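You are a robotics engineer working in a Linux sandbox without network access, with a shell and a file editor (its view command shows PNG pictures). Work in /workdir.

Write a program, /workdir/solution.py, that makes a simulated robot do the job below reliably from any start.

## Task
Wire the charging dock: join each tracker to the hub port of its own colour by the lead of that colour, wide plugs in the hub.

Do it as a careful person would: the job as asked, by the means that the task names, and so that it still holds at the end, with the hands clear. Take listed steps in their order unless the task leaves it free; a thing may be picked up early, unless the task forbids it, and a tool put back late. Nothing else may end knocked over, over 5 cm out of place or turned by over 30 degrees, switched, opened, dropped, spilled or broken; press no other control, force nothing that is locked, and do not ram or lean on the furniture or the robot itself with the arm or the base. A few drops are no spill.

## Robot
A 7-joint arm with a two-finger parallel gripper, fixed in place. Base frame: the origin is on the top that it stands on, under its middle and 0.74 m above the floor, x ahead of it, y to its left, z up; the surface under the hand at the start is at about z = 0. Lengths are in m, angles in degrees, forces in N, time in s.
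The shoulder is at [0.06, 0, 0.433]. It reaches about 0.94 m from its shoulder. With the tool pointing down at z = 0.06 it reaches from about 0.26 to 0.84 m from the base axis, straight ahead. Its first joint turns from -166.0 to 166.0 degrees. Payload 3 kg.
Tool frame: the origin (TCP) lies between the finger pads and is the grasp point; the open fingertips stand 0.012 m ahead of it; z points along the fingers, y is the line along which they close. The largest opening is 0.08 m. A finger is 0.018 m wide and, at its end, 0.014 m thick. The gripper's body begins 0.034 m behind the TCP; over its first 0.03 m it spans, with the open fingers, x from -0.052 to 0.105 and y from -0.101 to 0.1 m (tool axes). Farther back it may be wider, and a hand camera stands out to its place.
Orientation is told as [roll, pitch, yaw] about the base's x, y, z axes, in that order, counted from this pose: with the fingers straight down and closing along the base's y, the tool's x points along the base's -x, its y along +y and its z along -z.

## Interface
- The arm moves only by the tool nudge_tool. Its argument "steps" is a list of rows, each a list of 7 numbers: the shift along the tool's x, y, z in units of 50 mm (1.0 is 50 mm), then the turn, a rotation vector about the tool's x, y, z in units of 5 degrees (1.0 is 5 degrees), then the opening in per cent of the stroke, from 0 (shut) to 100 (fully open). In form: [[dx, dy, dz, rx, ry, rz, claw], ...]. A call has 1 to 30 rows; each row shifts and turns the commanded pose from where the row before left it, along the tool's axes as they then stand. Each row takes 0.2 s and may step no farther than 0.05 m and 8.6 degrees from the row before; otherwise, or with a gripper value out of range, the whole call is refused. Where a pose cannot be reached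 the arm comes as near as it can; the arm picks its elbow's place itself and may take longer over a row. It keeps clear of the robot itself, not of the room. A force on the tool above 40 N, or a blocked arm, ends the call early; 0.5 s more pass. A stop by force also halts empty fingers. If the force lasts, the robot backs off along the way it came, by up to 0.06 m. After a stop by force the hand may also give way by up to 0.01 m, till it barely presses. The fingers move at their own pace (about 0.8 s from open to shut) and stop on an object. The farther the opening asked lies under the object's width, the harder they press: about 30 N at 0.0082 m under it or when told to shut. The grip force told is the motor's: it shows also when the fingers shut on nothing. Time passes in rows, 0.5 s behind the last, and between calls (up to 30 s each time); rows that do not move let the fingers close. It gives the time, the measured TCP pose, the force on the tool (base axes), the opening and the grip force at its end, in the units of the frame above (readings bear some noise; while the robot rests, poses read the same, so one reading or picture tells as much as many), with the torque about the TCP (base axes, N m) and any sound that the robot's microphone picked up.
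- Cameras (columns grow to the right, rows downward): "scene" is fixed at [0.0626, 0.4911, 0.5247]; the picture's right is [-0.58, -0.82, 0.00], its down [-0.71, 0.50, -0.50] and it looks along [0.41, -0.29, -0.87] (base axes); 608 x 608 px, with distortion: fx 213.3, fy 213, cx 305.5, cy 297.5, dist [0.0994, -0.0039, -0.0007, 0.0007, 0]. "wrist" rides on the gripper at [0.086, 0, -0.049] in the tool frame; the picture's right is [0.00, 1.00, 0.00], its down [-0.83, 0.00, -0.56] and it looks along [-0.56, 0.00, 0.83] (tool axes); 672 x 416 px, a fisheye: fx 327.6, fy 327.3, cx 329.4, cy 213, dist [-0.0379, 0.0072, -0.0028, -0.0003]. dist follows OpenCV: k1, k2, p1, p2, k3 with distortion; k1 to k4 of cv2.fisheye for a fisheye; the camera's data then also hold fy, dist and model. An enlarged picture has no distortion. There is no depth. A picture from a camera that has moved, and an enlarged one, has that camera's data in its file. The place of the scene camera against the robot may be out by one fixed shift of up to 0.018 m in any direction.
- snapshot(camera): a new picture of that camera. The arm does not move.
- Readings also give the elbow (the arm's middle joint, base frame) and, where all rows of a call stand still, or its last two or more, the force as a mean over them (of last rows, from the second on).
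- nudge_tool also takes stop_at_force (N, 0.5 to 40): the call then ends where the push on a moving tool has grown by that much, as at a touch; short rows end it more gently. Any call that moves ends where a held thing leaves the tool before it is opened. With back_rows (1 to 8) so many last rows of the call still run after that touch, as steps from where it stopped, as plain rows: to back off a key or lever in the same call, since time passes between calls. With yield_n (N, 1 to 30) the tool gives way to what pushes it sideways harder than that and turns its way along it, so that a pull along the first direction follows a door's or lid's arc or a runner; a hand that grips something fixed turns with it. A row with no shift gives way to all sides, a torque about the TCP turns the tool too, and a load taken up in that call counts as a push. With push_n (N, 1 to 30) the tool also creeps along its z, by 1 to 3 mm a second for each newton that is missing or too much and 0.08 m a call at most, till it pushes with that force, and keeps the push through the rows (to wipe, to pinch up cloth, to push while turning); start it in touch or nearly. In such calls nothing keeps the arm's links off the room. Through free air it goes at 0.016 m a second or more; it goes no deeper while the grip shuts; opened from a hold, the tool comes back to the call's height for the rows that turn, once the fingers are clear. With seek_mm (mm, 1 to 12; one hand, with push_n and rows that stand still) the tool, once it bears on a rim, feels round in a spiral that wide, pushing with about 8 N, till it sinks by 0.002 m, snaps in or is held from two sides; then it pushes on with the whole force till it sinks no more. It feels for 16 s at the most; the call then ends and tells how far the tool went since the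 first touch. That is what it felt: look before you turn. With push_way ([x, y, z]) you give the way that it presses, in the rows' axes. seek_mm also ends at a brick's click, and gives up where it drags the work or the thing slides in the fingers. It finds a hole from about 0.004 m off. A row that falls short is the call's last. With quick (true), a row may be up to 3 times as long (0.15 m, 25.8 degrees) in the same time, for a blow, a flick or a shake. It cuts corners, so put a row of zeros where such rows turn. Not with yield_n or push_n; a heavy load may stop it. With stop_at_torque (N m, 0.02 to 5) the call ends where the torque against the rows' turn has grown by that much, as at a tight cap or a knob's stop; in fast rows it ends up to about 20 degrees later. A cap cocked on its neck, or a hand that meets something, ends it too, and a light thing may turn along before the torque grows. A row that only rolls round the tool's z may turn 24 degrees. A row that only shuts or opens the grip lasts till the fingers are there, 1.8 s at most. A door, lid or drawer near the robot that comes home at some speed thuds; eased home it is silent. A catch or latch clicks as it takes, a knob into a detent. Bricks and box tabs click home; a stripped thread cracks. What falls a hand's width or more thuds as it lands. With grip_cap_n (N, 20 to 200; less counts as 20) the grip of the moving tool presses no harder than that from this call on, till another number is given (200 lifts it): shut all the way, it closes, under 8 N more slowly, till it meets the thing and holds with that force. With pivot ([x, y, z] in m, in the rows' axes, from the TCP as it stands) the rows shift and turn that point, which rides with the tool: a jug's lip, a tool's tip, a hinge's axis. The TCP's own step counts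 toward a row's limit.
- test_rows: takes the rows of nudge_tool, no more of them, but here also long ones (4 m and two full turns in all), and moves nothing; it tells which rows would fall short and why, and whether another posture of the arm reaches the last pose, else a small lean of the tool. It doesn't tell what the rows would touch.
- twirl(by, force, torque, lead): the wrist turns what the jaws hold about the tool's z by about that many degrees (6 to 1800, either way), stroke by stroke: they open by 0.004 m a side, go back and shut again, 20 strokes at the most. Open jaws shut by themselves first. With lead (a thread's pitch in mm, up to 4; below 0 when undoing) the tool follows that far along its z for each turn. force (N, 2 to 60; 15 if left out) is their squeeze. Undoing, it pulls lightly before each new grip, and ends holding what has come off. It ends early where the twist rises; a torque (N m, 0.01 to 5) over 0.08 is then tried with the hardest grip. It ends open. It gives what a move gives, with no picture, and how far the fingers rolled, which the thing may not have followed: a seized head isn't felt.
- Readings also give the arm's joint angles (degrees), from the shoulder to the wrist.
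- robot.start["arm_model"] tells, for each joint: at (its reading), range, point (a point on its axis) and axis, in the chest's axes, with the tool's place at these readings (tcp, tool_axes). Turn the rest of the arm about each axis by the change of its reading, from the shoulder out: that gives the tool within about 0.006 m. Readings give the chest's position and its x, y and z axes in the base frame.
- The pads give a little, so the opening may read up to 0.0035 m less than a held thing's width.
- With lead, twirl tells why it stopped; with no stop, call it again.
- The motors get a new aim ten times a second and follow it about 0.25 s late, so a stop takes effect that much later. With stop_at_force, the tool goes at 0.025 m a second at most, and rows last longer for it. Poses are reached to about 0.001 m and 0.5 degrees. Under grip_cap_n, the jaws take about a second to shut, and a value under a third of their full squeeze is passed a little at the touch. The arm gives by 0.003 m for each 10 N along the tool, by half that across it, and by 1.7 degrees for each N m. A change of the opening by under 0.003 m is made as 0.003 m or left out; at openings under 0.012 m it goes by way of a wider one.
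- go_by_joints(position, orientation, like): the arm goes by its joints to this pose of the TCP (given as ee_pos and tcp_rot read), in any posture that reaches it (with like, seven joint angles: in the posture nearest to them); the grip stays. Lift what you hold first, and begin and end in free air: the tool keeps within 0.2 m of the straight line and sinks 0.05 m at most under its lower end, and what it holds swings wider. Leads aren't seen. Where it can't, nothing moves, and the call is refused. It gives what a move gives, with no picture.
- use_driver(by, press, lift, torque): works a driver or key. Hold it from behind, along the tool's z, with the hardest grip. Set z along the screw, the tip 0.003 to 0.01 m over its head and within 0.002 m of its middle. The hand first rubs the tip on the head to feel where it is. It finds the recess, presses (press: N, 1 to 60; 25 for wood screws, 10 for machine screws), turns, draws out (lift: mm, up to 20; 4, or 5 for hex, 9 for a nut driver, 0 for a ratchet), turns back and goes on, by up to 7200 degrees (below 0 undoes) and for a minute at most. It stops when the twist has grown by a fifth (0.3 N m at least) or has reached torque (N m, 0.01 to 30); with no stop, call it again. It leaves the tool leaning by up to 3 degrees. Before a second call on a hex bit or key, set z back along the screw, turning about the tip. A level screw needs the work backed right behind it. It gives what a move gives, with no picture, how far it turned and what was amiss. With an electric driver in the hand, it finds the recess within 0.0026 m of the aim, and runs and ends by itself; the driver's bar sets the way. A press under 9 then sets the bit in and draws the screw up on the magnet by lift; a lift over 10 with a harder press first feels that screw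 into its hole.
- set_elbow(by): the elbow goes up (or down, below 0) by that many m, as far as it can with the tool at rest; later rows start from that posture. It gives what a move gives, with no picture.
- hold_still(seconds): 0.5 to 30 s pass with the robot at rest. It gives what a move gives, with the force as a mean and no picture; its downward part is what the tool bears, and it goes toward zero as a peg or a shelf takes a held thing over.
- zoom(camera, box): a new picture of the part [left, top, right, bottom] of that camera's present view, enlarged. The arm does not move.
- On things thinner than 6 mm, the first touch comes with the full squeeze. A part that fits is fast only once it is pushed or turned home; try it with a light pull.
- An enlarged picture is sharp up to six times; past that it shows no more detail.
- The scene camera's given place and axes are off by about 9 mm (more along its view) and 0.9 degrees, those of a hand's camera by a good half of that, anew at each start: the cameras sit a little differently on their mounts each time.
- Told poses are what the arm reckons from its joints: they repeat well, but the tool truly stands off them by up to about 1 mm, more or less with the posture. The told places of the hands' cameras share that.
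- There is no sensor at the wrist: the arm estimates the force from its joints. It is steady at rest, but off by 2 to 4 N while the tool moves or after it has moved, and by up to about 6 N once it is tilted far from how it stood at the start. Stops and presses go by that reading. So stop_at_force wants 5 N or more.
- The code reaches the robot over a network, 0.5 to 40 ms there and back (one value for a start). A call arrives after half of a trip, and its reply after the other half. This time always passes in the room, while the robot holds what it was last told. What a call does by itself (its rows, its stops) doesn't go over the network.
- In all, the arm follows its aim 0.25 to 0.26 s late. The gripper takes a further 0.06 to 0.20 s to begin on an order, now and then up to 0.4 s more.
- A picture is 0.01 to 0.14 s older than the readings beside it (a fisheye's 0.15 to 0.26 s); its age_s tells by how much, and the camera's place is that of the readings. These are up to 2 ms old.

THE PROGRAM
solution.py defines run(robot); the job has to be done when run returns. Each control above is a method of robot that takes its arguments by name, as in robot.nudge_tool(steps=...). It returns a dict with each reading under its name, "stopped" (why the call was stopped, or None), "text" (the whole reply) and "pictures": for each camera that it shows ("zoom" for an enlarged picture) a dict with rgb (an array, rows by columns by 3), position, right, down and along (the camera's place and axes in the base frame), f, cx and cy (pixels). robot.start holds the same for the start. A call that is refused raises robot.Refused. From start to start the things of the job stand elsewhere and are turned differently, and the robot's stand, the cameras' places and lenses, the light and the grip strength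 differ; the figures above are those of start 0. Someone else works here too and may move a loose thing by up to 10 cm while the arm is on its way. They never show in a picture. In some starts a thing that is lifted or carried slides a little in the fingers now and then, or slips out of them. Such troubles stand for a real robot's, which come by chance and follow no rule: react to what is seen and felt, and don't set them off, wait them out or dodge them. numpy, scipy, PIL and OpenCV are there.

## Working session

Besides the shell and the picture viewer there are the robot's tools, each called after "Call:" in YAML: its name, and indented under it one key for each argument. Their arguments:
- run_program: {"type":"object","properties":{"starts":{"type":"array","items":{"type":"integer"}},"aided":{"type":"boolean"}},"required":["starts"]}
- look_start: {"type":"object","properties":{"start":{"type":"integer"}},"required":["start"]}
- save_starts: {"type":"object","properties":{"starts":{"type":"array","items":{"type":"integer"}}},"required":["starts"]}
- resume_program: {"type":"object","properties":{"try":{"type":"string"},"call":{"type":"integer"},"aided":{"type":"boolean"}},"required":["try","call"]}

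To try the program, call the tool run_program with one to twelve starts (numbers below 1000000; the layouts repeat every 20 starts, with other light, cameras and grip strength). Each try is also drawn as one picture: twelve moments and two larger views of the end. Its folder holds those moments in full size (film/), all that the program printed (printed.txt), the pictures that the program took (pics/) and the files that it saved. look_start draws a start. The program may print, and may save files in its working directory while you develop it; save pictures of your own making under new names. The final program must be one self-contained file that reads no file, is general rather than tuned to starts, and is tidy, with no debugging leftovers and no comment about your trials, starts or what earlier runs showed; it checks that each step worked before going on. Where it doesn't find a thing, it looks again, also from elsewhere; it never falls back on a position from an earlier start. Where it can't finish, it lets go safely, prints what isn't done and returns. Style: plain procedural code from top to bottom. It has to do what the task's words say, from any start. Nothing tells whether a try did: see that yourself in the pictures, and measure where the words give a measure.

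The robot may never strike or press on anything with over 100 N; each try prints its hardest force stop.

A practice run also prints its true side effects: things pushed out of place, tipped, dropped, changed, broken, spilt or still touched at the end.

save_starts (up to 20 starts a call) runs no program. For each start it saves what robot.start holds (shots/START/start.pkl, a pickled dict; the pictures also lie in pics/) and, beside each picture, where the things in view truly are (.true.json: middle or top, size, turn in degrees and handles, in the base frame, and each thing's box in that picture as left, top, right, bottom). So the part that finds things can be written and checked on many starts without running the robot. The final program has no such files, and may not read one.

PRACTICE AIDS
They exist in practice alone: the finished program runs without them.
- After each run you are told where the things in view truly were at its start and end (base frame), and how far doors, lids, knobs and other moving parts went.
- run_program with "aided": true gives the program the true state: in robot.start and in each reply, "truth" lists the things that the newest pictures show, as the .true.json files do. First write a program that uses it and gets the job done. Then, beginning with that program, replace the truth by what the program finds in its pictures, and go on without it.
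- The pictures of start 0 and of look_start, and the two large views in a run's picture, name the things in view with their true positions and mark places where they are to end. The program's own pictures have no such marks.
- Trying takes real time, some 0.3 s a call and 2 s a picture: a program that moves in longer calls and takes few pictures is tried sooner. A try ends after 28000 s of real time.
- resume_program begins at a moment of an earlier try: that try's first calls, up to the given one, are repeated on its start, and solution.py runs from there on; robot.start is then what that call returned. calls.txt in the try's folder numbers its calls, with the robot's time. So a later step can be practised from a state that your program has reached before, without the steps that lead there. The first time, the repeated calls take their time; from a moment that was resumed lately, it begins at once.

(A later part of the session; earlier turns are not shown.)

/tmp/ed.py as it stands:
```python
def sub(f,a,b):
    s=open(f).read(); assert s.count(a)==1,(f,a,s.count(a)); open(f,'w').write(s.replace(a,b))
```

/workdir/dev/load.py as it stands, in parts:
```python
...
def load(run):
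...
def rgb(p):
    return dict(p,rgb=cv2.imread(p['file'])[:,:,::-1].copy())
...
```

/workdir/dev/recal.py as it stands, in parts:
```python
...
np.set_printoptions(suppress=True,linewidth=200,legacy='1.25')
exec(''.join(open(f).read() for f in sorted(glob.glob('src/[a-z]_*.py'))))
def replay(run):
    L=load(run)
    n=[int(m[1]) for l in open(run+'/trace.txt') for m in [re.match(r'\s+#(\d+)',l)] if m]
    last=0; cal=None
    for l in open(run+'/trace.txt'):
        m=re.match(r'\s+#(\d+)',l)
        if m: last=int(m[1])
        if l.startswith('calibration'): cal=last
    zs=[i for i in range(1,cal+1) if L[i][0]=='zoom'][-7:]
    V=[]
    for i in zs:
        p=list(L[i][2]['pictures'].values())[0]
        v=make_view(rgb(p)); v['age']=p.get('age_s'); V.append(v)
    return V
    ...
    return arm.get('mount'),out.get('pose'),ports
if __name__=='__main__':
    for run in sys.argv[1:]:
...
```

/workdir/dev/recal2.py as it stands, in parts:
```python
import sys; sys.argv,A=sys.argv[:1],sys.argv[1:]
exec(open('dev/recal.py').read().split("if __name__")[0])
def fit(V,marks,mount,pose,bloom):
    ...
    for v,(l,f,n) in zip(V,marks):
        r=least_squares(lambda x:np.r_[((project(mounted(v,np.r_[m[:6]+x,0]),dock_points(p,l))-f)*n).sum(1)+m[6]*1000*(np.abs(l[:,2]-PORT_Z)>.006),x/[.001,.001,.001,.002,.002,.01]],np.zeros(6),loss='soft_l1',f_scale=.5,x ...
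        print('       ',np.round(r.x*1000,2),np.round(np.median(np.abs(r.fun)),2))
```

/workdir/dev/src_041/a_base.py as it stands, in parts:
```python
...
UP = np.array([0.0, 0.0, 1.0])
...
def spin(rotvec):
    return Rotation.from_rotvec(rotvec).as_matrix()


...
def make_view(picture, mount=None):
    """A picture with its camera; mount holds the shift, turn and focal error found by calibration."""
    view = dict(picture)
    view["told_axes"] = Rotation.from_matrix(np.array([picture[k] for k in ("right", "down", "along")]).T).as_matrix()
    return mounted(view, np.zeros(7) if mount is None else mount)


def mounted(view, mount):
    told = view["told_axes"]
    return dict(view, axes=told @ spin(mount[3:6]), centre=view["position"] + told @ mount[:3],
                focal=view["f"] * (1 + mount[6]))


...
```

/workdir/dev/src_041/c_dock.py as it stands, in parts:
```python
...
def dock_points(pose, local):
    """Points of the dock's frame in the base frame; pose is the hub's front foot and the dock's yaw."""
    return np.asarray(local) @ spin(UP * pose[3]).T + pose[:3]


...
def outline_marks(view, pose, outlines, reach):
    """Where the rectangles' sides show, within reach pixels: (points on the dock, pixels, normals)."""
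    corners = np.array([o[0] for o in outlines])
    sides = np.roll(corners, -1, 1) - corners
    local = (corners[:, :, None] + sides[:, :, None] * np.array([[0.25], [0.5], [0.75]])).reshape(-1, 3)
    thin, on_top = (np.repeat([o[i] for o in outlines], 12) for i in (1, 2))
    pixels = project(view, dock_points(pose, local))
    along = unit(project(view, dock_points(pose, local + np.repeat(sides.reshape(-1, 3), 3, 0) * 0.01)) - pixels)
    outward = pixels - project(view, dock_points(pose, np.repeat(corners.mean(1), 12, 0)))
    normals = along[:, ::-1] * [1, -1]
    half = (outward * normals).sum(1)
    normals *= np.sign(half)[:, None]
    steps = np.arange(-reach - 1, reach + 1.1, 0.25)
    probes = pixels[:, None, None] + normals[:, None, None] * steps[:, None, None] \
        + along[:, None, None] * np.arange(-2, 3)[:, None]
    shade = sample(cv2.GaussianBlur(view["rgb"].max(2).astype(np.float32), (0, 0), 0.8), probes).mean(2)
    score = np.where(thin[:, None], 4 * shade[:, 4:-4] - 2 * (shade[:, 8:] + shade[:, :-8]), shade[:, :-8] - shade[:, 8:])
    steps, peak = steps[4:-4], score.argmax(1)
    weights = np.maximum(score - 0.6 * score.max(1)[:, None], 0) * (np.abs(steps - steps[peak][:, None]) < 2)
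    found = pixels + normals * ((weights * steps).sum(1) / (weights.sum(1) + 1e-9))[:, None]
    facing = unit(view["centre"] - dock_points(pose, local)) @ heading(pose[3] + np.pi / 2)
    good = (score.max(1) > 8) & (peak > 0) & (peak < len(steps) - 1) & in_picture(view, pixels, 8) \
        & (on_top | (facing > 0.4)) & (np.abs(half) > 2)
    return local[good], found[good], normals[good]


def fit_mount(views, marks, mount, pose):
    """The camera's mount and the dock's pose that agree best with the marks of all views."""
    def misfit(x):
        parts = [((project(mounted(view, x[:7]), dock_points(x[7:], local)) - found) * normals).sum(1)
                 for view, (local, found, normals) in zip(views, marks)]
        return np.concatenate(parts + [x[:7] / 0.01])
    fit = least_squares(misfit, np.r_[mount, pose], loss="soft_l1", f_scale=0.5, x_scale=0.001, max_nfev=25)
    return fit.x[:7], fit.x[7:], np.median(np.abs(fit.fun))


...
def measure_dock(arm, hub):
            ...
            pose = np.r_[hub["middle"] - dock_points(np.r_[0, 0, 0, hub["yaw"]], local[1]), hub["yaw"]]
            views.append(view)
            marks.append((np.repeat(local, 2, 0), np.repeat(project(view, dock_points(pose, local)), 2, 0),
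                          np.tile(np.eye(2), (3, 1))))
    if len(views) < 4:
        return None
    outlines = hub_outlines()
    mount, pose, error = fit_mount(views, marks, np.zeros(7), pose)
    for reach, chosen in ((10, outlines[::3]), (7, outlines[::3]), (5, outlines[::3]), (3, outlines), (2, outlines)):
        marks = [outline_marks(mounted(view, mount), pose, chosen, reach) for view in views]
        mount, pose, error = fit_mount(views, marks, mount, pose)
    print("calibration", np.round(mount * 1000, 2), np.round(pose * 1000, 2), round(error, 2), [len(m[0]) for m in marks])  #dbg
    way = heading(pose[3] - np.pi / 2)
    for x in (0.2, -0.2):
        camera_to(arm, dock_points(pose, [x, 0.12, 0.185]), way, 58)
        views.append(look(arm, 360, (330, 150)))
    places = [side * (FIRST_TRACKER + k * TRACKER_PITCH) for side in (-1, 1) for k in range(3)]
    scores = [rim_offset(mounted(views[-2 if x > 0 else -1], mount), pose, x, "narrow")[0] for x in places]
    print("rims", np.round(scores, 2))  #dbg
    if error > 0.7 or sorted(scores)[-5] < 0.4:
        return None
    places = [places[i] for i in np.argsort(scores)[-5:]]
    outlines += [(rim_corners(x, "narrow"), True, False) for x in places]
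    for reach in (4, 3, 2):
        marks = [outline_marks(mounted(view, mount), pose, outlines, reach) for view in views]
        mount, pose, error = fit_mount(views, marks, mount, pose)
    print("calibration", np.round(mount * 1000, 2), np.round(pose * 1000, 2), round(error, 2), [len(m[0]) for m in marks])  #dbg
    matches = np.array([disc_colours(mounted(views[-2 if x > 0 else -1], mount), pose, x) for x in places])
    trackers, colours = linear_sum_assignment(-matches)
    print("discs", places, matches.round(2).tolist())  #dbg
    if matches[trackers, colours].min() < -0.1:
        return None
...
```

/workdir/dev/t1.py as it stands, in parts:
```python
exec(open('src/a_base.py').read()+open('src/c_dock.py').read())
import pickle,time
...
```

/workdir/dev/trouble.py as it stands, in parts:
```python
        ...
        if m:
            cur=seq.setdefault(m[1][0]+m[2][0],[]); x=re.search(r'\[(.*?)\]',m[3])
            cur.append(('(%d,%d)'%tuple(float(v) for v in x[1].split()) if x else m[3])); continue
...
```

```bash
cd /workdir; sed -n 1,260p src/g_run.py
```

```text
# ---------------------------------------------------------------- handling plugs

def lift_off(arm, place):
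    """Lift the open fingers from a place, first backing off by their lean. Past the ports they open wide, so that nothing stays hooked."""
    out = place + 0.014 * (UP - max(arm["aim_axes"][:, 2] @ WAY, 0) * WAY)
    fly(arm, leg(place), leg(out, step=0.007), leg(above(out, max(out[2], 0.065)), step=0.025),
        leg(above(out), opening=max(arm["opening"], 0.026), step=0.013))


def let_go(arm, least=0.012):
    """Open just enough, draw back from the plug's shoulder, and lift the fingers."""
    move(arm, leg(opening=max(arm["width"] + 0.004, least)))
    lift_off(arm, arm["aim"] - 0.002 * unit(arm["aim_axes"][:, 0] * (1, 1, 0)))


def come_down(arm, tip, axes, opening=None):
    """Lower the fingertips to a place, feeling the way over the last part. Gives the height by which they fell short."""
    place = tcp_of(tip, axes)
    hover = above(place, CARRY_Z if beyond_the_dock(tip, axes) else max(0.057, place[2] + 0.025))
    if not fly(arm, *rise(arm), leg(above(place), axes, opening, step=0.035), leg(hover, step=0.02)):
        return np.inf
    move(arm, leg(place, step=0.005), stop_at_force=7)
    miss = arm["pos"] - place
    return miss[2] if np.linalg.norm(miss[:2]) < 0.003 else np.inf


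def holds_as_meant(arm, bench, plug, hold):
    """Whether the fingers' width is that of the part that they were to close on, with nothing caught beside it."""
    widths = [BODY[kind][0] for kind in missing(bench, plug["colour"])]
    spans = {"body": [(width - 0.0018, width + 0.0004) for width in widths], "collar": [(0.0035, 0.0062)],
             "any": [(0.0004, width + 0.0004) for width in widths], "cord": [(0.0004, 0.003)]}
    return any(least < arm["width"] < most for least, most in spans.get(hold, ()))


def roll_flat(arm, grip):
    """Roll a plug off its edge and into the gap between the fingers, where its cord can't twist it back.

    The higher finger's edge stands on the plug and draws it aside and down, till the lower finger is on the bench.
    The hand then eases off, so that the fingers don't shut under load. False where they didn't get down beside the plug."""
    level, heel = tool_axes(heading(grip["yaw"]), grip["tilt"]), 0.009 * np.sin(np.radians(grip["tilt"]))
    top = arm["aim"] + FINGERTIP * arm["aim_axes"][:, 2] - 0.002 * UP
    low = above(top + grip["draw"], heel + (grip["opening"] / 2 + FINGER_THICKNESS) * np.sin(np.radians(abs(grip["roll"]))) - 0.0023)
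    move(arm, *[leg(tcp_of(tip, grip["axes"]), grip["axes"], step=0.002) for tip in (top, top + grip["draw"] / 2, low)],
         leg(tcp_of(above(low, heel - 0.0008), level), level, rows=4), stop_at_force=22)
    move(arm, leg(arm["pos"], arm["axes"]))
    return (arm["pos"] + FINGERTIP * arm["axes"][:, 2])[2] < heel + 0.006


def pat_flat(arm):
    """Press the plug between the open fingers onto the bench.

    A bend in its cord may hold it up askew, so that it jams in a grip, or with its collar above the pads."""
    low = arm["aim"]
    move(arm, leg(low + 0.035 * UP, step=0.009), leg(opening=0.001))
    move(arm, leg(low + 0.003 * UP, step=0.003), stop_at_force=14)
    print("pat", round((arm["pos"] - low)[2] * 1000, 1))  #dbg


def catch_higher(arm, grip):
    """A bend in its cord may hold a plug's collar up above the pads. Close higher up, and bear it down till the plug lies flat."""
    low = arm["aim"]
    move(arm, leg(opening=grip["opening"]), leg(low + 0.014 * UP, step=0.007), leg(), leg(opening=0))
    print("higher", arm["width"])  #dbg
    move(arm, leg(low, step=0.003), stop_at_force=10)


def take(arm, bench, plug, grip):
    """Close the fingers on a plug and draw it clear. False, with the hand up again, where they hold nothing or too much."""
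    left = come_down(arm, grip["tip"] + grip["run-in"], grip["axes"], grip["opening"])
    sweeps = np.linalg.norm(grip["run-in"]) > 0.005
    if grip["hold"] == "rolling":
        landed = left < 0.016 and roll_flat(arm, grip)
    else:
        landed = left < (0.002 if sweeps else 0.0045) * (1 if bench["tries"][port_of(plug)] < 4 else 3)
    if landed:
        if grip["run-in"].any():
            move(arm, leg(tcp_of(grip["tip"], grip["axes"]) + UP * max(left, 0), grip["axes"], step=0.005), stop_at_force=10)
        move(arm, leg(opening=0))
        on_the_bench = plug["pose"][2] < 2 * LYING_Z
        if grip["hold"] == "collar" and arm["width"] < 0.0004 and on_the_bench:
            catch_higher(arm, grip)
        grip["tip"] = arm["pos"] + FINGERTIP * arm["axes"][:, 2]
        if grip["hold"] in ("body", "any") and abs(arm["width"] - 0.0084) < 0.0006:
            plug["on edge"], grip["hold"] = True, "any"
            bench["on edge"].add(port_of(plug))
        if grip["hold"] == "rolling" and holds_as_meant(arm, bench, plug, "body"):
            grip["hold"] = "body"
        if holds_as_meant(arm, bench, plug, grip["hold"]):
            if move(arm, *[leg(arm["aim"] + shift, step=0.005) for shift in grip["way out"]], stop_at_force=10):
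                return True
        print("take failed", round(left * 1000, 1), arm["width"])  #dbg
        jammed = grip["hold"] == "body" and 0 < arm["width"] - BODY[plug["kind"]][0] < 0.004
        reared = grip["hold"] == "collar" and arm["width"] < 0.0035 and on_the_bench
        move(arm, leg(opening=max(grip["opening"], arm["width"] + 0.004)))
        if jammed or reared:
            pat_flat(arm)
    else: print("take failed", round(left * 1000, 1))  #dbg
    lift_off(arm, arm["aim"])
    return False


def free_spots(arm, bench, plug, grip):
    """Poses (x, y, yaw) for laying a plug down, the best first: clear of other leads, and where its own cord lets it lie.

    The plug stays on its side of its mate, as each crossing of the two twists the cord. Places where it lay to no avail cost more."""
    colour, side = plug["colour"], bench["curl"] * (1 if plug["kind"] == "wide" else -1)
    ends = seats(bench, colour) + [other["pose"][0] for other in bench["plugs"] if other["colour"] == colour]
    end = ends[0] if ends else plug["pose"][0] - 0.06 * side
    if side * (plug["pose"][0] - end) < -0.03:
        side = -side
    if bench["waiting"] == mate_of(port_of(plug)):
        end = bench["ports"][bench["waiting"]]
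    used = max(grip["cord"], 0.03)
    tries, laid = bench["tries"][port_of(plug)], bench["laid"][port_of(plug)]
    chance = np.random.default_rng(tries)
    places = [(x, y) for x in np.arange(-0.26, 0.255, 0.015) for y in (0.06, 0.08, 0.10, 0.12, 0.145, 0.17) if -0.13 < side * (x - end) < 0.22]
    spots = []
    for (x, y), price in zip(places, crowding(bench, colour, places)):
        gap = side * (x - end)
        price += 0.6 * (tries > 1) * chance.random() + 6 * np.linalg.norm(plug["pose"][:2] - (x, y)) + 3 * abs(x - bench["ports"][port_of(plug)]) \
            + 3 * np.exp(-(gap / 0.04) ** 2) + np.interp(gap, (-0.13, 0.05), (5, 0))
        price += sum(1.5 * np.exp(-(np.linalg.norm(place - (x, y)) / 0.035) ** 2) + 0.4 * (y < 0.11) for place in laid)
        if y < 0.1 and (plug["on edge"] or bench["waiting"] and abs(x) < 3 * HUB_PITCH):
            price += 3
        splay = np.arctan2(x - end - 0.06 * side, 0.13)
        for turn in np.arange(-3, 4) * 0.3:
            behind = np.array([x, y, 0]) + (COLLAR_END - used) * heading(WAY_YAW + turn)
            spare = slack(bench, colour, behind, used)
            bend = np.arccos(heading(WAY_YAW + turn) @ unit(behind - (end, 0.067, 0)))
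            strain = 25 * max(0.08 - spare + 0.03 * (bend - np.sin(bend)), 0)
            if behind[1] < 0.24 and spare > 0:
                spots.append((price + abs(turn - splay) + 0.5 * abs(turn) + strain, x, y, WAY_YAW + turn))
    return [spot[1:] for spot in sorted(spots)]


def lay_off(arm, bench, plug, opening):
    """Let go of a plug that was moved on the bench, and enter it as the one to go on with."""
    let_go(arm, opening)
    bench["plugs"].append(plug)
    bench["moved"] = port_of(plug)


def put_down(arm, bench, plug, grip):
    """Lay the held plug on a free part of the bench. One that dangles by its cord is turned only once it is there."""
    height = max(grip["tip"][2] - plug["pose"][2] + LYING_Z, 0)
    askew = plug["pose"][3] - grip["yaw"]
    if grip["hold"] == "cord":
        reach = spin(-grip["yaw"] * UP) @ (plug["pose"][:3] - grip["tip"])
    else:
        askew = np.pi * round(askew / np.pi)
        reach = -grip["place"] * heading(askew)
    tip, axes = above(arm["aim"] + FINGERTIP * arm["aim_axes"][:, 2], height), arm["aim_axes"]
    refused = set()
    for x, y, yaw in free_spots(arm, bench, plug, grip):
        to = above(np.array([x, y, 0]) - spin((yaw - askew) * UP) @ reach, height)
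        to_axes = tool_axes(heading(yaw - askew), grip["tilt"], grip["roll"] * (grip["hold"] != "body"))
        if yaw in refused or not hand_clear(arm, bench, to, to_axes, 0.022):
            continue
        if in_reach(arm, (above(arm["aim"]), arm["aim_axes"]), (above(to), to_axes), (tcp_of(to, to_axes), to_axes)):
            plug = dict(plug, pose=np.array([x, y, LYING_Z, yaw]))
            tip, axes = to, to_axes
            break
        refused.add(yaw)
    print("put down", (plug["pose"][:2] * 1000).round(), round((np.degrees(plug["pose"][3]) + 270) % 360 - 180))  #dbg
    if grip["hold"] == "cord":
        fly(arm, *rise(arm), leg(above(tip), step=0.02))
    come_down(arm, tip, axes)
    bench["laid"][port_of(plug)].append(plug["pose"][:2])
    lay_off(arm, bench, plug, 0.012 if grip["hold"] == "cord" else 0.022)


def carry(arm, bench, to, axes):
    """Lift the held plug and bring the hand to a pose. Past seated leads it goes nose first, so that they slide off its cord."""
    start = above(arm["aim"])
    slanted = spin(UP * np.sign(to[0] - start[0])) @ axes
    by_way_of = [(start + 0.25 * (to - start), slanted), (to, slanted)]
    if len(bench["seated"]) < 2 or abs(to[0] - start[0]) < 0.08 \
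            or not in_reach(arm, (start, arm["aim_axes"]), *by_way_of, (to, axes)):
        by_way_of = []
    return fly(arm, leg(start, step=0.02), *[leg(*pose, step=0.03) for pose in by_way_of], leg(to, axes, step=0.03), leg())


def see_in_hand(arm, bench, plug, expected, doubted):
    """The kind and pose of the held plug, which should be near the expected pose. None where no picture shows it.

    It is taken to have kept its height and pitch, unless that is doubted or the picture plainly tells otherwise.
    The pads set a body square, but a collar lets the plug swing and roll."""
    view, stacks = sharp_edges(look(arm, 200, (330, 278)))
    by_collar = arm["width"] < 0.009
    play = np.diag([0.001, 0.002, 0.004, 0.05, 0.15, 0.4] if by_collar else [0.001, 0.004, 0.0025, 0.03, 0.1, 0.001])
    play[3, 0], play[4, 2] = -COLLAR_HOLD * by_collar * play[3, 3], -COLLAR_HOLD * by_collar * play[4, 4]
    fits = []
    for kind in missing(bench, plug["colour"]):
        if by_collar or abs(arm["width"] - BODY[kind][0]) < 0.002:
            score, level = fit_held(view, stacks, kind, expected, play[[0, 1, 3, 5]] * [[1], [1.5], [1], [0.3]], 3)
            free_score, free = fit_held(view, stacks, kind, expected, play, 8)
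            print("in hand", kind, round(score, 2), ((level - expected) * 1000).round(1), round(free_score, 2), ((free - expected) * 1000).round(1))  #dbg
            tips_apart = abs(free[2] - level[2] + (free[4] - level[4]) * TIP[kind])
            plainly = 0 if doubted else 0.04 if by_collar else min(0.04 + 20 * tips_apart, 0.13)
            fits.append((max(score, free_score), kind, free if free_score > score + plainly else level))
    score, kind, pose = max(fits, key=lambda fit: fit[0], default=(0, None, None))
    return (kind, pose) if score > 0.42 and abs(pose[4]) < 0.5 else None


def line_up(arm, bench, port, pose):
    """With the held plug home in the port: the tool's place and axes, and the plug's pose. None where the hand has no room.

    The plug is set square and its nose a little high, as it dips under the push, or as nearly so as there is room for."""
    pitches, rolls = (0.04, 0, *np.clip(pose[4], (-0.05, -0.1), (0.07, 0.1))), (0, *np.clip(pose[5], (-0.1, -0.2), (0.1, 0.2)))
    for pitch, roll in sorted(itertools.product(pitches, rolls), key=lambda lean: 2 * abs(lean[0] - 0.04) + abs(lean[1])):
        seated = np.r_[home_pose(bench, port) - (0, 0, pitch * SEATED_Y, 0), pitch, roll]
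        turn = plug_frames(seated).T @ plug_frames(pose)
        home, axes = seated[:3] - turn @ (pose[:3] - arm["pos"]), turn @ arm["axes"]
        if abs(axes[2, 1]) < 0.35 and hand_clear(arm, bench, home + FINGERTIP * axes[:, 2], axes, arm["width"]):
            return home, axes, seated
    return None


def collar_grip(arm, bench, pose):
    """The grip on the collar of a plug that sits in its port at this pose, with the fingers as upright as there is room for."""
    way = heading(pose[3])
    tip = pose[:3] + COLLAR_HOLD * way - 0.008 * UP
    tilt = next((tilt for tilt in (5, 11, 17) if hand_clear(arm, bench, tip + 0.008 * WAY, tool_axes(WAY, tilt - 3), 0.005)), 23)
    return {"hold": "collar", "place": COLLAR_HOLD, "tilt": tilt, "roll": 0, "yaw": pose[3], "axes": tool_axes(way, tilt),
            "opening": 0.015, "tip": tip, "run-in": -0.002 * way, "cord": 0.0, "way out": []}


def press(arm, travel=0.017):
    """Press the held plug into its port, hard, and ease off again.

    The hand is led a little down and nose up, against the way in which the arm gives."""
    onward = leg(arm["aim"] + travel * (WAY - 0.12 * UP), spin(3 * travel * NOSE_UP) @ arm["aim_axes"], step=0.003)
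    still_pushing = move(arm, onward, stop_at_force=34)
    print("press", arm["snapped"], still_pushing, arm["width"], arm["reply"]["force"])  #dbg
    if still_pushing:
        move(arm, leg(arm["pos"], arm["axes"]))


def push_home(arm, bench, plug, hold, home, unsure):
    """From just before the port, press the plug in; home is where the TCP would then be. Where it doesn't snap, press on its shoulder.

    Where its line is unsure it feels for the port first. One that doesn't sink then may yet sit in a stiff port's mouth.
    Tells whether the plug went in."""
    farthest, axes = TIP[plug["kind"]] - SEATED_Y - 0.002, arm["aim_axes"]
    arm["snapped"] = False
    if unsure:
        move(arm, leg(rows=3), push_n=25, seek_mm=3.5, push_way=(axes.T @ WAY).tolist())
        arm["aim"], arm["aim_axes"] = arm["pos"], arm["axes"]
        short = arm["pos"][1] - home[1]
        print("seek", "snap" * arm["snapped"], round(short * 1000, 1), arm["reply"].get("the tool went since the first touch"))  #dbg
        astray = abs(arm["pos"][0] - home[0]) > 0.0045 or not holds_as_meant(arm, bench, plug, hold)
        if short < -0.005 or astray and not arm["snapped"]:
            return False
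        if arm["snapped"]:
            return True
        if short > farthest - 0.0005:
            move(arm, leg(home - short * WAY, axes, step=0.001))
    press(arm, arm["aim"][1] - home[1] + (0.006 if hold == "body" else 0.012))
```

```bash
cd /workdir; sed -n 260,500p src/g_run.py; cat dev/t_hand.py dev/harness.py dev/mk.sh
```

```text
    press(arm, arm["aim"][1] - home[1] + (0.006 if hold == "body" else 0.012))
    if arm["snapped"]:
        return True
    short = arm["pos"][1] - home[1] + 0.0005
    print("short", round(short * 1000, 1))  #dbg
    if not -0.005 < short < farthest:
        return False
    if hold == "body":
        grip = collar_grip(arm, bench, home_pose(bench, port_of(plug)) + (0, farthest, 0, 0))
        move(arm, leg(opening=arm["width"] + 0.004))
        move(arm, leg(tcp_of(grip["tip"], grip["axes"]), grip["axes"], step=0.007), leg(rows=2), leg(opening=0))
    if holds_as_meant(arm, bench, plug, "collar"):
        press(arm)
    return True


def plug_in(arm, bench, plug, grip):
    """Carry the held plug to its port, push it home, let go and look. False, still holding it, where it didn't go in.

    A plug that is held by its collar feels for the port only as a last resort, since that tips it in the fingers."""
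    axes = carry_axes(grip)
    home, seated = tcp_of(seated_tip(bench, plug, grip), axes), np.r_[home_pose(bench, port_of(plug)), 0, 0]
    if not carry(arm, bench, above(home - 0.04 * WAY), axes):
        return False
    for attempt in range(3):
        expected = seated + np.r_[arm["pos"] - home, 0, 0, 0]
        seen = holds_as_meant(arm, bench, plug, grip["hold"]) and see_in_hand(arm, bench, plug, expected, attempt == 1)
        if not seen:
            return False
        plug["kind"], pose = seen
        lined_up = line_up(arm, bench, port_of(plug), pose)
        if not lined_up:
            if abs(pose[5]) > 0.3:
                plug["on edge"] = True
                bench["on edge"].add(port_of(plug))
            return False
        home, axes, seated = lined_up
        before = home - WAY * (TIP[plug["kind"]] - SEATED_Y + 0.0025)
        unsure = attempt > 1 if grip["hold"] == "collar" else attempt > 0 or abs(pose[4]) > 0.03
        if fly(arm, leg(before - 0.006 * WAY + 0.02 * UP, axes, step=0.02), leg(before - 0.004 * WAY, step=0.008), leg(before)) \
                and push_home(arm, bench, plug, grip["hold"], home, unsure):
            let_go(arm)
            bench["limits"][port_of(plug)], bench["missed"][port_of(plug)] = 0.0, []
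            confirm_seat(arm, bench, port_of(plug))
            return True
        fly(arm, leg(before - 0.004 * WAY, axes, step=0.006), leg(above(home - 0.04 * WAY), step=0.02), leg())
    return False


def deliver(arm, bench, plug, grip):
    """Bring the held plug into its port if it is held for that, else to a better place on the bench."""
    bench["plugs"] = [other for other in bench["plugs"] if port_of(other) != port_of(plug)]
    if grip["cord"] > STIFF_CORD:
        lay_off(arm, bench, plug, 0.012)
        return
    if grip["hold"] in ("body", "collar") and not bench["waiting"]:
        if plug_in(arm, bench, plug, grip):
            return
        bench["missed"][port_of(plug)].append(grip)
    if arm["width"] > 0.0004:
        put_down(arm, bench, plug, grip)
    else:
        let_go(arm)


def seated_plug(port, pose):
    return {"colour": port[0], "kind": port[1], "pose": pose, "score": 1.0, "on edge": False, "wideness": 0.0}


def unplug(arm, bench, port):
    """Draw a tracker's plug out by its body and lay it on the bench, so that the twist can go out of its cord. Its mate goes next."""
    pose = look_at_seat(arm, bench, port)
    if port not in bench["seated"]:
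        return
    print("=====", *port, "unplug")  #dbg
    grip = dict(collar_grip(arm, bench, pose), hold="body", place=-0.005, tilt=14, axes=tool_axes(WAY, 14), opening=0.019,
                tip=pose[:3] - 0.005 * WAY - 0.003 * UP)
    bench["seated"].remove(port)
    bench["proud"].discard(port)
    if take(arm, bench, seated_plug(port, pose), grip):
        if move(arm, leg(arm["aim"] - 0.014 * WAY, step=0.001), leg(arm["aim"] - 0.025 * WAY, step=0.006)):
            bench["waiting"] = mate_of(port)
            put_down(arm, bench, seated_plug(port, pose), grip)
            bench["waiting"], bench["moved"] = None, mate_of(port)
            bench["patience"][mate_of(port)] = bench["tries"][mate_of(port)] + 7
            return
        let_go(arm)
    bench["seated"].add(port)
    look_at_seat(arm, bench, port)


def handle(arm, bench, port, plug):
    """One try at a loose plug. One that doesn't show, or shows badly, may be in its port after all; else it is sought along its cord.

    A wide plug that its cord keeps on edge, or that can't be got in for another reason, has its other end freed."""
    bench["tries"][port] += 1
    bench["moved"] = None
    at_port = plug is None or (plug["score"] < 0.7 and np.linalg.norm((plug["pose"] - home_pose(bench, port))[:2]) < 0.025)
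    if at_port and bench["tries"][port] > 1:
        look_at_seat(arm, bench, port)
        if port in bench["seated"]:
            return
    missed = bench["missed"][port]
    doubtful = plug is None or (len(missed) % 2 and (plug["score"] < 0.6 or missed[-2:] == [None, None]))
    seen = guess_plug(arm, bench, port) if doubtful else inspect(arm, bench, plug)
    if not seen:
        missed.append(None)
        return
    plug, view, evidence = seen
    twisted = plug["on edge"] or port in bench["on edge"]
    plug["on edge"] |= twisted and 0 < plug["score"] < 0.86
    bench["on edge"].discard(port)
    print("=====", plug["colour"], plug["kind"], round(plug["score"], 2), (plug["pose"][:2] * 1000).round(1), round((np.degrees(plug["pose"][3]) + 270) % 360 - 180), plug["on edge"], round(plug["wideness"], 2))  #dbg
    if port[1] == "wide" and mate_of(port) in bench["seated"] and bench["tries"][port] % (3 if twisted else 12) == 0:
        unplug(arm, bench, mate_of(port))
        return
    grip = plan_grip(arm, bench, plug, view, evidence)
    if grip and grip["hold"] == "cord":
        follow_arch(arm, bench, plug, grip, view)
    if grip and take(arm, bench, plug, grip):
        missed.clear()
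        deliver(arm, bench, plug, grip)
    else:
        missed.append(grip)
        bench["moved"] = port if grip and grip["hold"] == "rolling" else None


def make_room(arm, bench, plug, other):
    """Lay another plug aside, so that this one can go next."""
    bench["waiting"] = port_of(plug)
    handle(arm, bench, port_of(other), other)
    bench["waiting"], bench["moved"] = None, port_of(plug)


def reseat(arm, bench, port):
    """One try at a plug that isn't known to be home: press it in, or on every other try draw it out and plug it in anew.

    Where the fingers miss it, it may droop from its port or stand up from it. Unless it is then held straight by its collar,
    it is laid on the bench."""
    pose = look_at_seat(arm, bench, port)
    bench["reseated"][port] += 1
    if port not in bench["proud"]:
        return
    print("=====", *port, "proud")  #dbg
    bench["seated"].remove(port)
    stands_out = pose[1] > bench["limits"][port]
    out, up = ((0, 0), (0, -0.008), (0.004, 0.003), (0, -0.016))[len(bench["missed"][port]) % 4]
    plug = seated_plug(port, pose + (0, out, up, 0))
    grip = dict(collar_grip(arm, bench, plug["pose"]), hold="any" if stands_out else "collar")
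    arm["snapped"] = False
    if take(arm, bench, plug, grip):
        bench["missed"][port], width = [], arm["width"]
        if up >= 0 and holds_as_meant(arm, bench, plug, "collar"):
            grip["hold"] = "collar"
        straight = above(np.array([bench["ports"][port], arm["aim"][1]]), arm["aim"][2])
        move(arm, leg(straight, tool_axes(WAY, grip["tilt"]), step=0.003))
        if not stands_out or (grip["hold"] == "collar" and bench["reseated"][port] % 2):
            press(arm)
        elif fly(arm, leg(arm["aim"] - 0.02 * WAY, step=0.005)) and arm["width"] > width - 0.0012:
            bench["proud"].remove(port)
            deliver(arm, bench, plug, grip)
            return
        let_go(arm)
    else:
        bench["missed"][port].append(grip)
    confirm_seat(arm, bench, port)


def find_ports(arm):
    """The ports' places, measured anew where the first pictures of the dock don't agree."""
    for afresh in (False, True, True):
        hub = search_hub(arm, afresh)
        ports = hub and measure_dock(arm, hub)
        if ports:
            return ports
    return None


def first_look(arm, ports):
    """What is known of the bench after one look over it. Curl tells on which side of the narrow plugs the wide ones lie."""
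    bench = {"ports": ports, "seated": set(), "proud": set(), "on edge": set(), "plugs": [], "moved": None, "waiting": None,
             "limits": dict.fromkeys(ports, 0.0), "tries": dict.fromkeys(ports, 0), "reseated": dict.fromkeys(ports, 0),
             "patience": dict.fromkeys(ports, 9),
             "missed": {port: [] for port in ports}, "laid": {port: [] for port in ports},
             "map": {colour: np.zeros(MAP_SHAPE, np.float32) for colour in COLOURS}}
    survey(arm, bench)
    places = {port_of(plug): plug["pose"][0] for plug in bench["plugs"]}
    gaps = [x - places.get(mate_of(port), x) for port, x in places.items() if port[1] == "wide"]
    overlaps = {(upper, plug["colour"]) for plug in bench["plugs"] for upper in HUES
                if upper != plug["colour"] and overlap(bench, plug, upper) > 0}
    middles = {colour: np.mean([x for port, x in places.items() if port[0] == colour] or [np.inf]) for colour in COLOURS}
    return dict(bench, curl=1 if sum(gaps) >= 0 else -1, overlaps=overlaps, middles=middles)


def run(robot):
    arm = {"robot": robot, "mount": np.zeros(7), "opening": 0.08, "origin": np.zeros(3), "frame": np.eye(3),
           "popped": False, "snapped": False}
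    note(arm, robot.start)
    ports = find_ports(arm)
    if ports is None:
        print("Not done: the dock's ports were not found, so no lead is plugged in.")
        return
    print(ports)  #dbg
    arm["opening"] = 0.022
    bench = first_look(arm, ports)
    surveys, checked = 0, False
    for _ in range(MOST_STEPS):
        proud = [port for port in sorted(bench["proud"]) if bench["reseated"][port] < MOST_RESEATS]
        lost = [port for port in lost_ports(bench) if bench["tries"][port] < MOST_TRIES]
        plug = next_plug(bench)
        if arm["popped"] or not (plug or proud or checked):
            check_seats(arm, bench)
            checked = True
        elif lost and surveys < (1 if plug else 2):
            survey(arm, bench, closely=surveys > 0)
            surveys += 1
        elif proud or plug or lost:
            seated = len(bench["seated"])
            if proud:
                reseat(arm, bench, proud[0])
            elif plug and in_the_way(bench, plug):
                make_room(arm, bench, plug, in_the_way(bench, plug))
            else:
                handle(arm, bench, port_of(plug) if plug else min(lost, key=bench["tries"].get), plug)
            checked = False
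            if len(bench["seated"]) != seated or not bench["plugs"]:
                surveys = 0
        else:
            break
        if arm["reply"]["t"] > LIMIT: break  #dbg
    fly(arm, *rise(arm), leg(np.array([0.0, 0.15, 0.18]), tool_axes(WAY, 30)))
    look(arm)  #dbg
    left = [f"{kind} {colour}" for colour, kind in ports if (colour, kind) not in bench["seated"] - bench["proud"]]
    print("Not done: these plugs are not in their ports: " + ", ".join(left) if left else "All five leads are plugged in.")
LIMIT = 1000  #dbg
import sys,pickle,time; sys.path.insert(0,'dev')
import rp
from rp import *
from six import nominal
D=pickle.load(open('dev/inhand034.pkl','rb'))
for i in map(int,sys.argv[1:]):
    d=D[i]; rp.look=lambda *a:d['view']; t=time.time()
    arm=dict(width=d['width'],pos=d['pos'],axes=d['axes'],frame=np.eye(3),origin=np.array([1,1,0]))
    bench=dict(ports=PORTS,seated={('yellow','wide'),('blue','wide')}-{d['name']})
    e=nominal(d); r=see_in_hand(arm,bench,dict(colour=d['name'][0]),e,False)
    l=r and line_up(arm,bench,(d['name'][0],r[0]),r[1])
    print(i,d['name'],r and (r[0],((r[1]-e)[:3]*1000).round(1),np.degrees((r[1]-e)[3:]).round(1)),l and (np.degrees(l[2][4:]).round(1),round(l[1][2,1],2)),round(time.time()-t,1))


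import pickle as _pickle, time as _time
_inner = run
np.set_printoptions(suppress=True, linewidth=200, legacy='1.25')
LOG = []
class _Spy:
    def __init__(s, robot):
        s._r = robot; s.start = robot.start; s.Refused = robot.Refused; s.n = 0; s.truth = {}
        s.f = open('log.pkl', 'wb'); _pickle.dump(('start', {}, robot.start), s.f); s.keep(robot.start)
    def keep(s, r):
        for t in r.get('truth', []) or []: s.truth[t['name']] = t
    def __getattr__(s, name):
        f = getattr(s._r, name)
        def call(**kw):
            r = f(**kw); s.n += 1; s.keep(r)
            q = dict(r); q['pictures'] = {c: {k: v for k, v in p.items() if k != 'rgb'} for c, p in r.get('pictures', {}).items()}
            _pickle.dump((name, kw, q), s.f); s.f.flush()
            if 'ee_pos' in r:
                print('  #%d' % s.n, r['t'], r['ee_pos'], r['tcp_rot'], 'F', r['force'], 'w', r['gripper_width'], r['grasp_force'], [round(j) for j in r['joint angles']], r.get('heard', ''), r['stopped'] or '', file=s.out)
            else: print('  #%d' % s.n, name, kw if name != 'test_rows' else r['text'], file=s.out)
            s.out.flush()
            return r
        return call
def run(robot):
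    import builtins
    spy = _Spy(robot); spy.out = open('trace.txt', 'w'); plain = builtins.print
    def both(*a, **k):
        if 'file' in k: return plain(*a, **k)
        plain(*a, file=spy.out); spy.out.flush()
        if str(a[0]).startswith(('Not', 'All')): plain(*a)
    globals()['print'] = both
    t0 = _time.time()
    try: _inner(spy)
    finally: plain('real s', round(_time.time() - t0), 'cpu', round(_time.process_time(), 1))
#!/bin/bash
cd /workdir; cat src/[a-z]_*.py "$@" dev/harness.py > solution.py; python3 -m py_compile solution.py && wc -l solution.py
```

```bash
cd /workdir; cat dev/six.py | head -20; cat dev/inhand.py; cp -r src /tmp/src_old; python3 - <<'EOF'
import sys; sys.path.insert(0,'/tmp')
from ed import sub
sub('src/a_base.py','mount holds the shift, turn and focal error found by calibration','mount holds the shift and the turn found by calibration')
sub('src/a_base.py','np.zeros(7)','np.zeros(6)')
sub('src/a_base.py','''    return dict(view, axes=told @ spin(mount[3:6]), centre=view["position"] + told @ mount[:3],
                focal=view["f"] * (1 + mount[6]))''','''    return dict(view, axes=told @ spin(mount[3:]), centre=view["position"] + told @ mount[:3], focal=view["f"])''')
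sub('src/g_run.py','np.zeros(7)','np.zeros(6)')
sub('src/c_dock.py','np.zeros(7)','np.zeros(6)')
sub('src/c_dock.py','mounted(view, x[:7]), dock_points(x[7:], local)','mounted(view, x[:6]), dock_points(x[6:], local)')
sub('src/c_dock.py','[x[:7] / 0.01]','[x[:6] / 0.01]')
sub('src/c_dock.py','fit.x[:7], fit.x[7:]','fit.x[:6], fit.x[6:]')
EOF
cp -r src /tmp/src_B; python3 - <<'EOF'
import sys; sys.path.insert(0,'/tmp')
from ed import sub
f='/workdir/src/c_dock.py'
sub(f,'''    """Where the rectangles' sides show, within reach pixels: (points on the dock, pixels, normals)."""''','''    """Where the rectangles' sides show, within reach pixels: (points on the dock, pixels, normals).

    A bright label looks larger than it is, so only the shift that opposite sides share is counted."""''')
sub(f,'''    found = pixels + normals * ((weights * steps).sum(1) / (weights.sum(1) + 1e-9))[:, None]
''','''    shifts = (weights * steps).sum(1) / (weights.sum(1) + 1e-9)
    opposite = np.roll(np.arange(len(local)).reshape(-1, 4, 3), 2, 1)[..., ::-1].ravel()
    found = pixels + normals * (shifts - shifts[opposite])[:, None] / 2
''')
sub(f,'''    return local[good], found[good], normals[good]''','''    good = good & good[opposite]
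    return local[good], found[good], normals[good]''')
sub(f,'(3, outlines), (2, outlines)):','(3, outlines), (3, outlines)):')
sub(f,'for reach in (4, 3, 2):','for reach in (4, 3, 3):')
EOF
cp -r src /tmp/src_C
cat > dev/calcmp.py <<'EOF'
import sys,pickle,os; sys.argv,A=sys.argv[:1],sys.argv[1:]
head=open('dev/recal.py').read().split("if __name__")[0]
G={}
for v in ('old','B','C'):
    G[v]={}; exec(head.replace("'src/[a-z]_*.py'","'/tmp/src_%s/[a-z]_*.py'"%v),G[v])
import numpy as np,io,contextlib,re
from load import *
o=G['old']; spin=o['spin']; UP=o['UP']
for run in A:
    cal={}; txt={}
    for v,g in G.items():
        s=io.StringIO()
        with contextlib.redirect_stdout(s): cal[v]=g['run_cal'](g['replay'](run))
        txt[v]=[l for l in s.getvalue().split('\n') if l.startswith('calib')][-1]
    L=load(run); n=0; items=[]; first=False
    for l in open(run+'/trace.txt'):
        m=re.match(r'\s+#(\d+)',l)
        if m: n=int(m[1])
        if l.startswith('calibration'): g=re.findall(r'\[(.*?)\]',l); m0=np.array(g[0].split(),float)/1000; p0=np.array(g[1].split(),float)/1000
        if l.startswith('grip'): first=l.split()[1]=='body'; place=float(l.split()[3])/1000
        if l.startswith('in hand') and first:
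            g=re.findall(r'\[(.*?)\]',l); d=np.array(g[1].split(),float)/1000; s=float(l.split(']')[1].split('[')[0])
            if s>0.58 and abs(d[4])<0.04: items.append((n,l.split()[2],d,place))
            first=False
    res={v:[] for v in G}
    for n,kind,d,place in items[:5]:
        i=n
        while 'ee_pos' not in L[i][2]: i-=1
        F=spin(UP*p0[3]); O=p0[:3]
        arm=dict(origin=O,frame=F,popped=False,snapped=False); o['note'](arm,L[i][2])
        pic=rgb(list(L[n][2]['pictures'].values())[0])
        def view(m):
            v=o['make_view'](pic,np.r_[m,0][:7]); return dict(v,centre=(v['centre']-O)@F,axes=F.T@v['axes'])
        hv,st=o['sharp_edges'](view(m0))
        tip=arm['pos']+0.012*arm['axes'][:,2]
        nom=np.r_[tip+np.array([0,place,0.002]),-np.pi/2,0,0]
        play=np.diag([0.001,0.004,0.0025,0.03,0.1,0.001])
        s,p=o['fit_held'](hv,st,kind,nom,play,4); exp=p-d
        res['old'].append(np.r_[s,d*1000])
        for v in 'BC':
            vv=view(cal[v][0]); h2=dict(hv,centre=vv['centre'],axes=vv['axes'],focal=vv['focal']/2)
            s,p=o['fit_held'](h2,st,kind,exp,play,4); res[v].append(np.r_[s,(p-exp)*1000])
    print(run,len(items))
    for v in G: print('  ',v.ljust(3),np.median(res[v],0).round(2) if items else '',txt[v][12:],flush=True)
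EOF
R=($(for d in runs/*/pics; do [ -f $d/002_zoom.png ] && dirname $d; done)); export OMP_NUM_THREADS=1; (python3 dev/calcmp.py ${R[@]:0:16} > /tmp/c1.txt 2>&1 & python3 dev/calcmp.py ${R[@]:16} > /tmp/c2.txt 2>&1; wait); cat /tmp/c1.txt /tmp/c2.txt | cut -c1-190
```

```text
import sys,pickle,time; sys.path.insert(0,'dev')
from rp import *
DIM={"wide":(0.016,0.009,0.0014,0.012,0.0045,0.0222,0.002,0.0012,0.013),"narrow":(0.012,0.009,0.0014,0.0083,0.0026,0.020,0.0015,0.0007,0.013)}
def frames6(poses):
    return np.swapaxes(Rotation.from_euler("xyz",poses[...,[5,4,3]]*(1,-1,1)).as_matrix(),-1,-2)
from scipy.spatial import ConvexHull
def hull_edges(corners,r,keep=lambda p:True):
    h=ConvexHull(corners); out=[]
    for i,(tri,nb) in enumerate(zip(h.simplices,h.neighbors)):
        for k in range(3):
            n1,n2=h.equations[i,:3],h.equations[nb[k],:3]
            if nb[k]>i and n1@n2<0.999:
                a,b=corners[np.delete(tri,k)]; count=int(round(np.linalg.norm(b-a)/0.0022))
                out+=[np.r_[a+(b-a)*t,n1,n2,unit(b-a),r] for t in (np.arange(count)+0.5)/max(count,1) if keep(a+(b-a)*t)]
    return out
@functools.lru_cache(maxsize=None)
def plug_edges(dim):
    w,t,r,mw,mt,tip,cl,cd,front=dim
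    body=box_corners((SHOULDER+r,front-r),(r-w/2,w/2-r),(r-t/2,t/2-r))
    metal=np.vstack([box_corners((front,tip-cl),(-mw/2,mw/2),(-mt/2,mt/2)),box_corners((tip,),(-mw/2+cd/2,mw/2-cd/2),(-mt/2+cd,mt/2-cd))])
"""collect in-hand pictures"""
import sys,re,glob,pickle; sys.path.insert(0,'dev')
from rp import *
out=[]
for run in sys.argv[2:]:
    try: S=setup(run)
    except Exception as e: print(run,e); continue
    lines=open(run+'/trace.txt').read().split('\n'); n=0; name=None; cur=None
    for l in lines:
        m=re.match(r'\s+#(\d+)',l)
        if m: n=int(m[1]); continue
        if l.startswith('====='): name=tuple(l.split()[1:3]); cur=None
        if l.startswith('grip'): grip=l
        if l.startswith('in hand'):
            if cur and cur['n']==n: cur['lines'].append(l); continue
            try: arm,view=view_at(S,n)
            except KeyError: cur=None; continue
            cur=dict(run=run,n=n,name=name,lines=[l],after=[],width=arm['width'],grip=grip,view={k:v for k,v in view.items()},pos=arm['pos'],axes=arm['axes'])
            T=truth_at(S,n) if any('truth' in r for _,_,r in S[0][:2]) else None
            cur['truth']=T
            out.append(cur)
        elif cur is not None and l.split()[:1] and l.split()[0] in('press','seek','short','seat','put'): cur['after'].append(l)
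pickle.dump(out,open(sys.argv[1],'wb'))
print(len(out))
Traceback (most recent call last):
  File "/workdir/dev/calcmp.py", line 38, in <module>
    s,p=o['fit_held'](hv,st,kind,nom,play,4); exp=p-d
                                                  ~^~
ValueError: operands could not be broadcast together with shapes (6,) (5,) 
runs/038_start244 7
   old [  0.69  -0.5   -0.9    0.8  -12.3   13.4   -0.3 ] [  2.1    1.44  -6.26   0.46 -10.79  -5.98  10.42] [374.79 271.09   0.58  -2.18] 0.34 [60, 60, 63, 208, 208, 21, 52]
   B   [  0.69  -0.48  -0.61  -0.05 -13.36   6.17  -0.2 ] [  2.06   1.29  -4.34  -0.37 -10.71  -6.  ] [374.79 271.1    0.58  -2.16] 0.34 [60, 60, 63, 208, 208, 21, 52]
   C   [  0.69  -0.55  -0.43  -0.31 -12.17  19.85   0.03] [  2.13   2.16  -4.08   4.32 -10.83  -6.76] [374.79 271.1    0.57  -1.66] 0.25 [60, 60, 60, 204, 204, 30, 40]
runs/038_start247 3
   old [  0.6   0.    0.5  -0.7   9.2 -26.2   0. ] [-7.08  3.94 -4.8  -1.17  8.76  8.93  3.58] [375.05 270.36   0.42  -1.95] 0.32 [60, 60, 75, 205, 208, 48, 51]
   B   [  0.6   -0.     0.56  -1.16  12.   -31.4    0.03] [-7.08  3.89 -4.15 -1.43  8.73  8.91] [375.05 270.36   0.42  -1.94] 0.32 [60, 60, 76, 205, 208, 48, 51]
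   C   [  0.6    0.01   0.62  -1.28  12.04 -29.54  -0.14] [-7.1   4.01 -3.99 -0.61  8.83  8.93] [375.07 270.33   0.38  -1.98] 0.23 [60, 60, 70, 204, 204, 40, 40]
runs/038_start249 4
   old [ 0.67 -0.45 -1.4   1.4  -4.65 -6.7   0.2 ] [ 0.23 -3.26 -4.17 -9.   -0.73 10.07 16.07] [273.86 220.06   0.44  -0.47] 0.35 [60, 60, 60, 204, 208, 36, 40]
   B   [  0.67  -0.44  -0.9   -0.07  -2.04 -11.87   0.03] [ 0.21 -3.38 -1.23 -9.86 -0.68 10.1 ] [273.87 220.07   0.44  -0.49] 0.35 [60, 60, 60, 204, 208, 36, 40]
   C   [ 0.67 -0.35 -0.44 -0.16 -2.87 -3.73  0.18] [ 0.1  -2.73 -1.13 -6.57 -0.3  10.43] [273.88 220.1    0.44  -0.66] 0.23 [60, 60, 60, 204, 204, 26, 36]
Traceback (most recent call last):
  File "/workdir/dev/calcmp.py", line 13, in <module>
    with contextlib.redirect_stdout(s): cal[v]=g['run_cal'](g['replay'](run))
                                               ~~~~~~~~~~~~^^^^^^^^^^^^^^^^^^
  File "<string>", line 25, in run_cal
StopIteration
```

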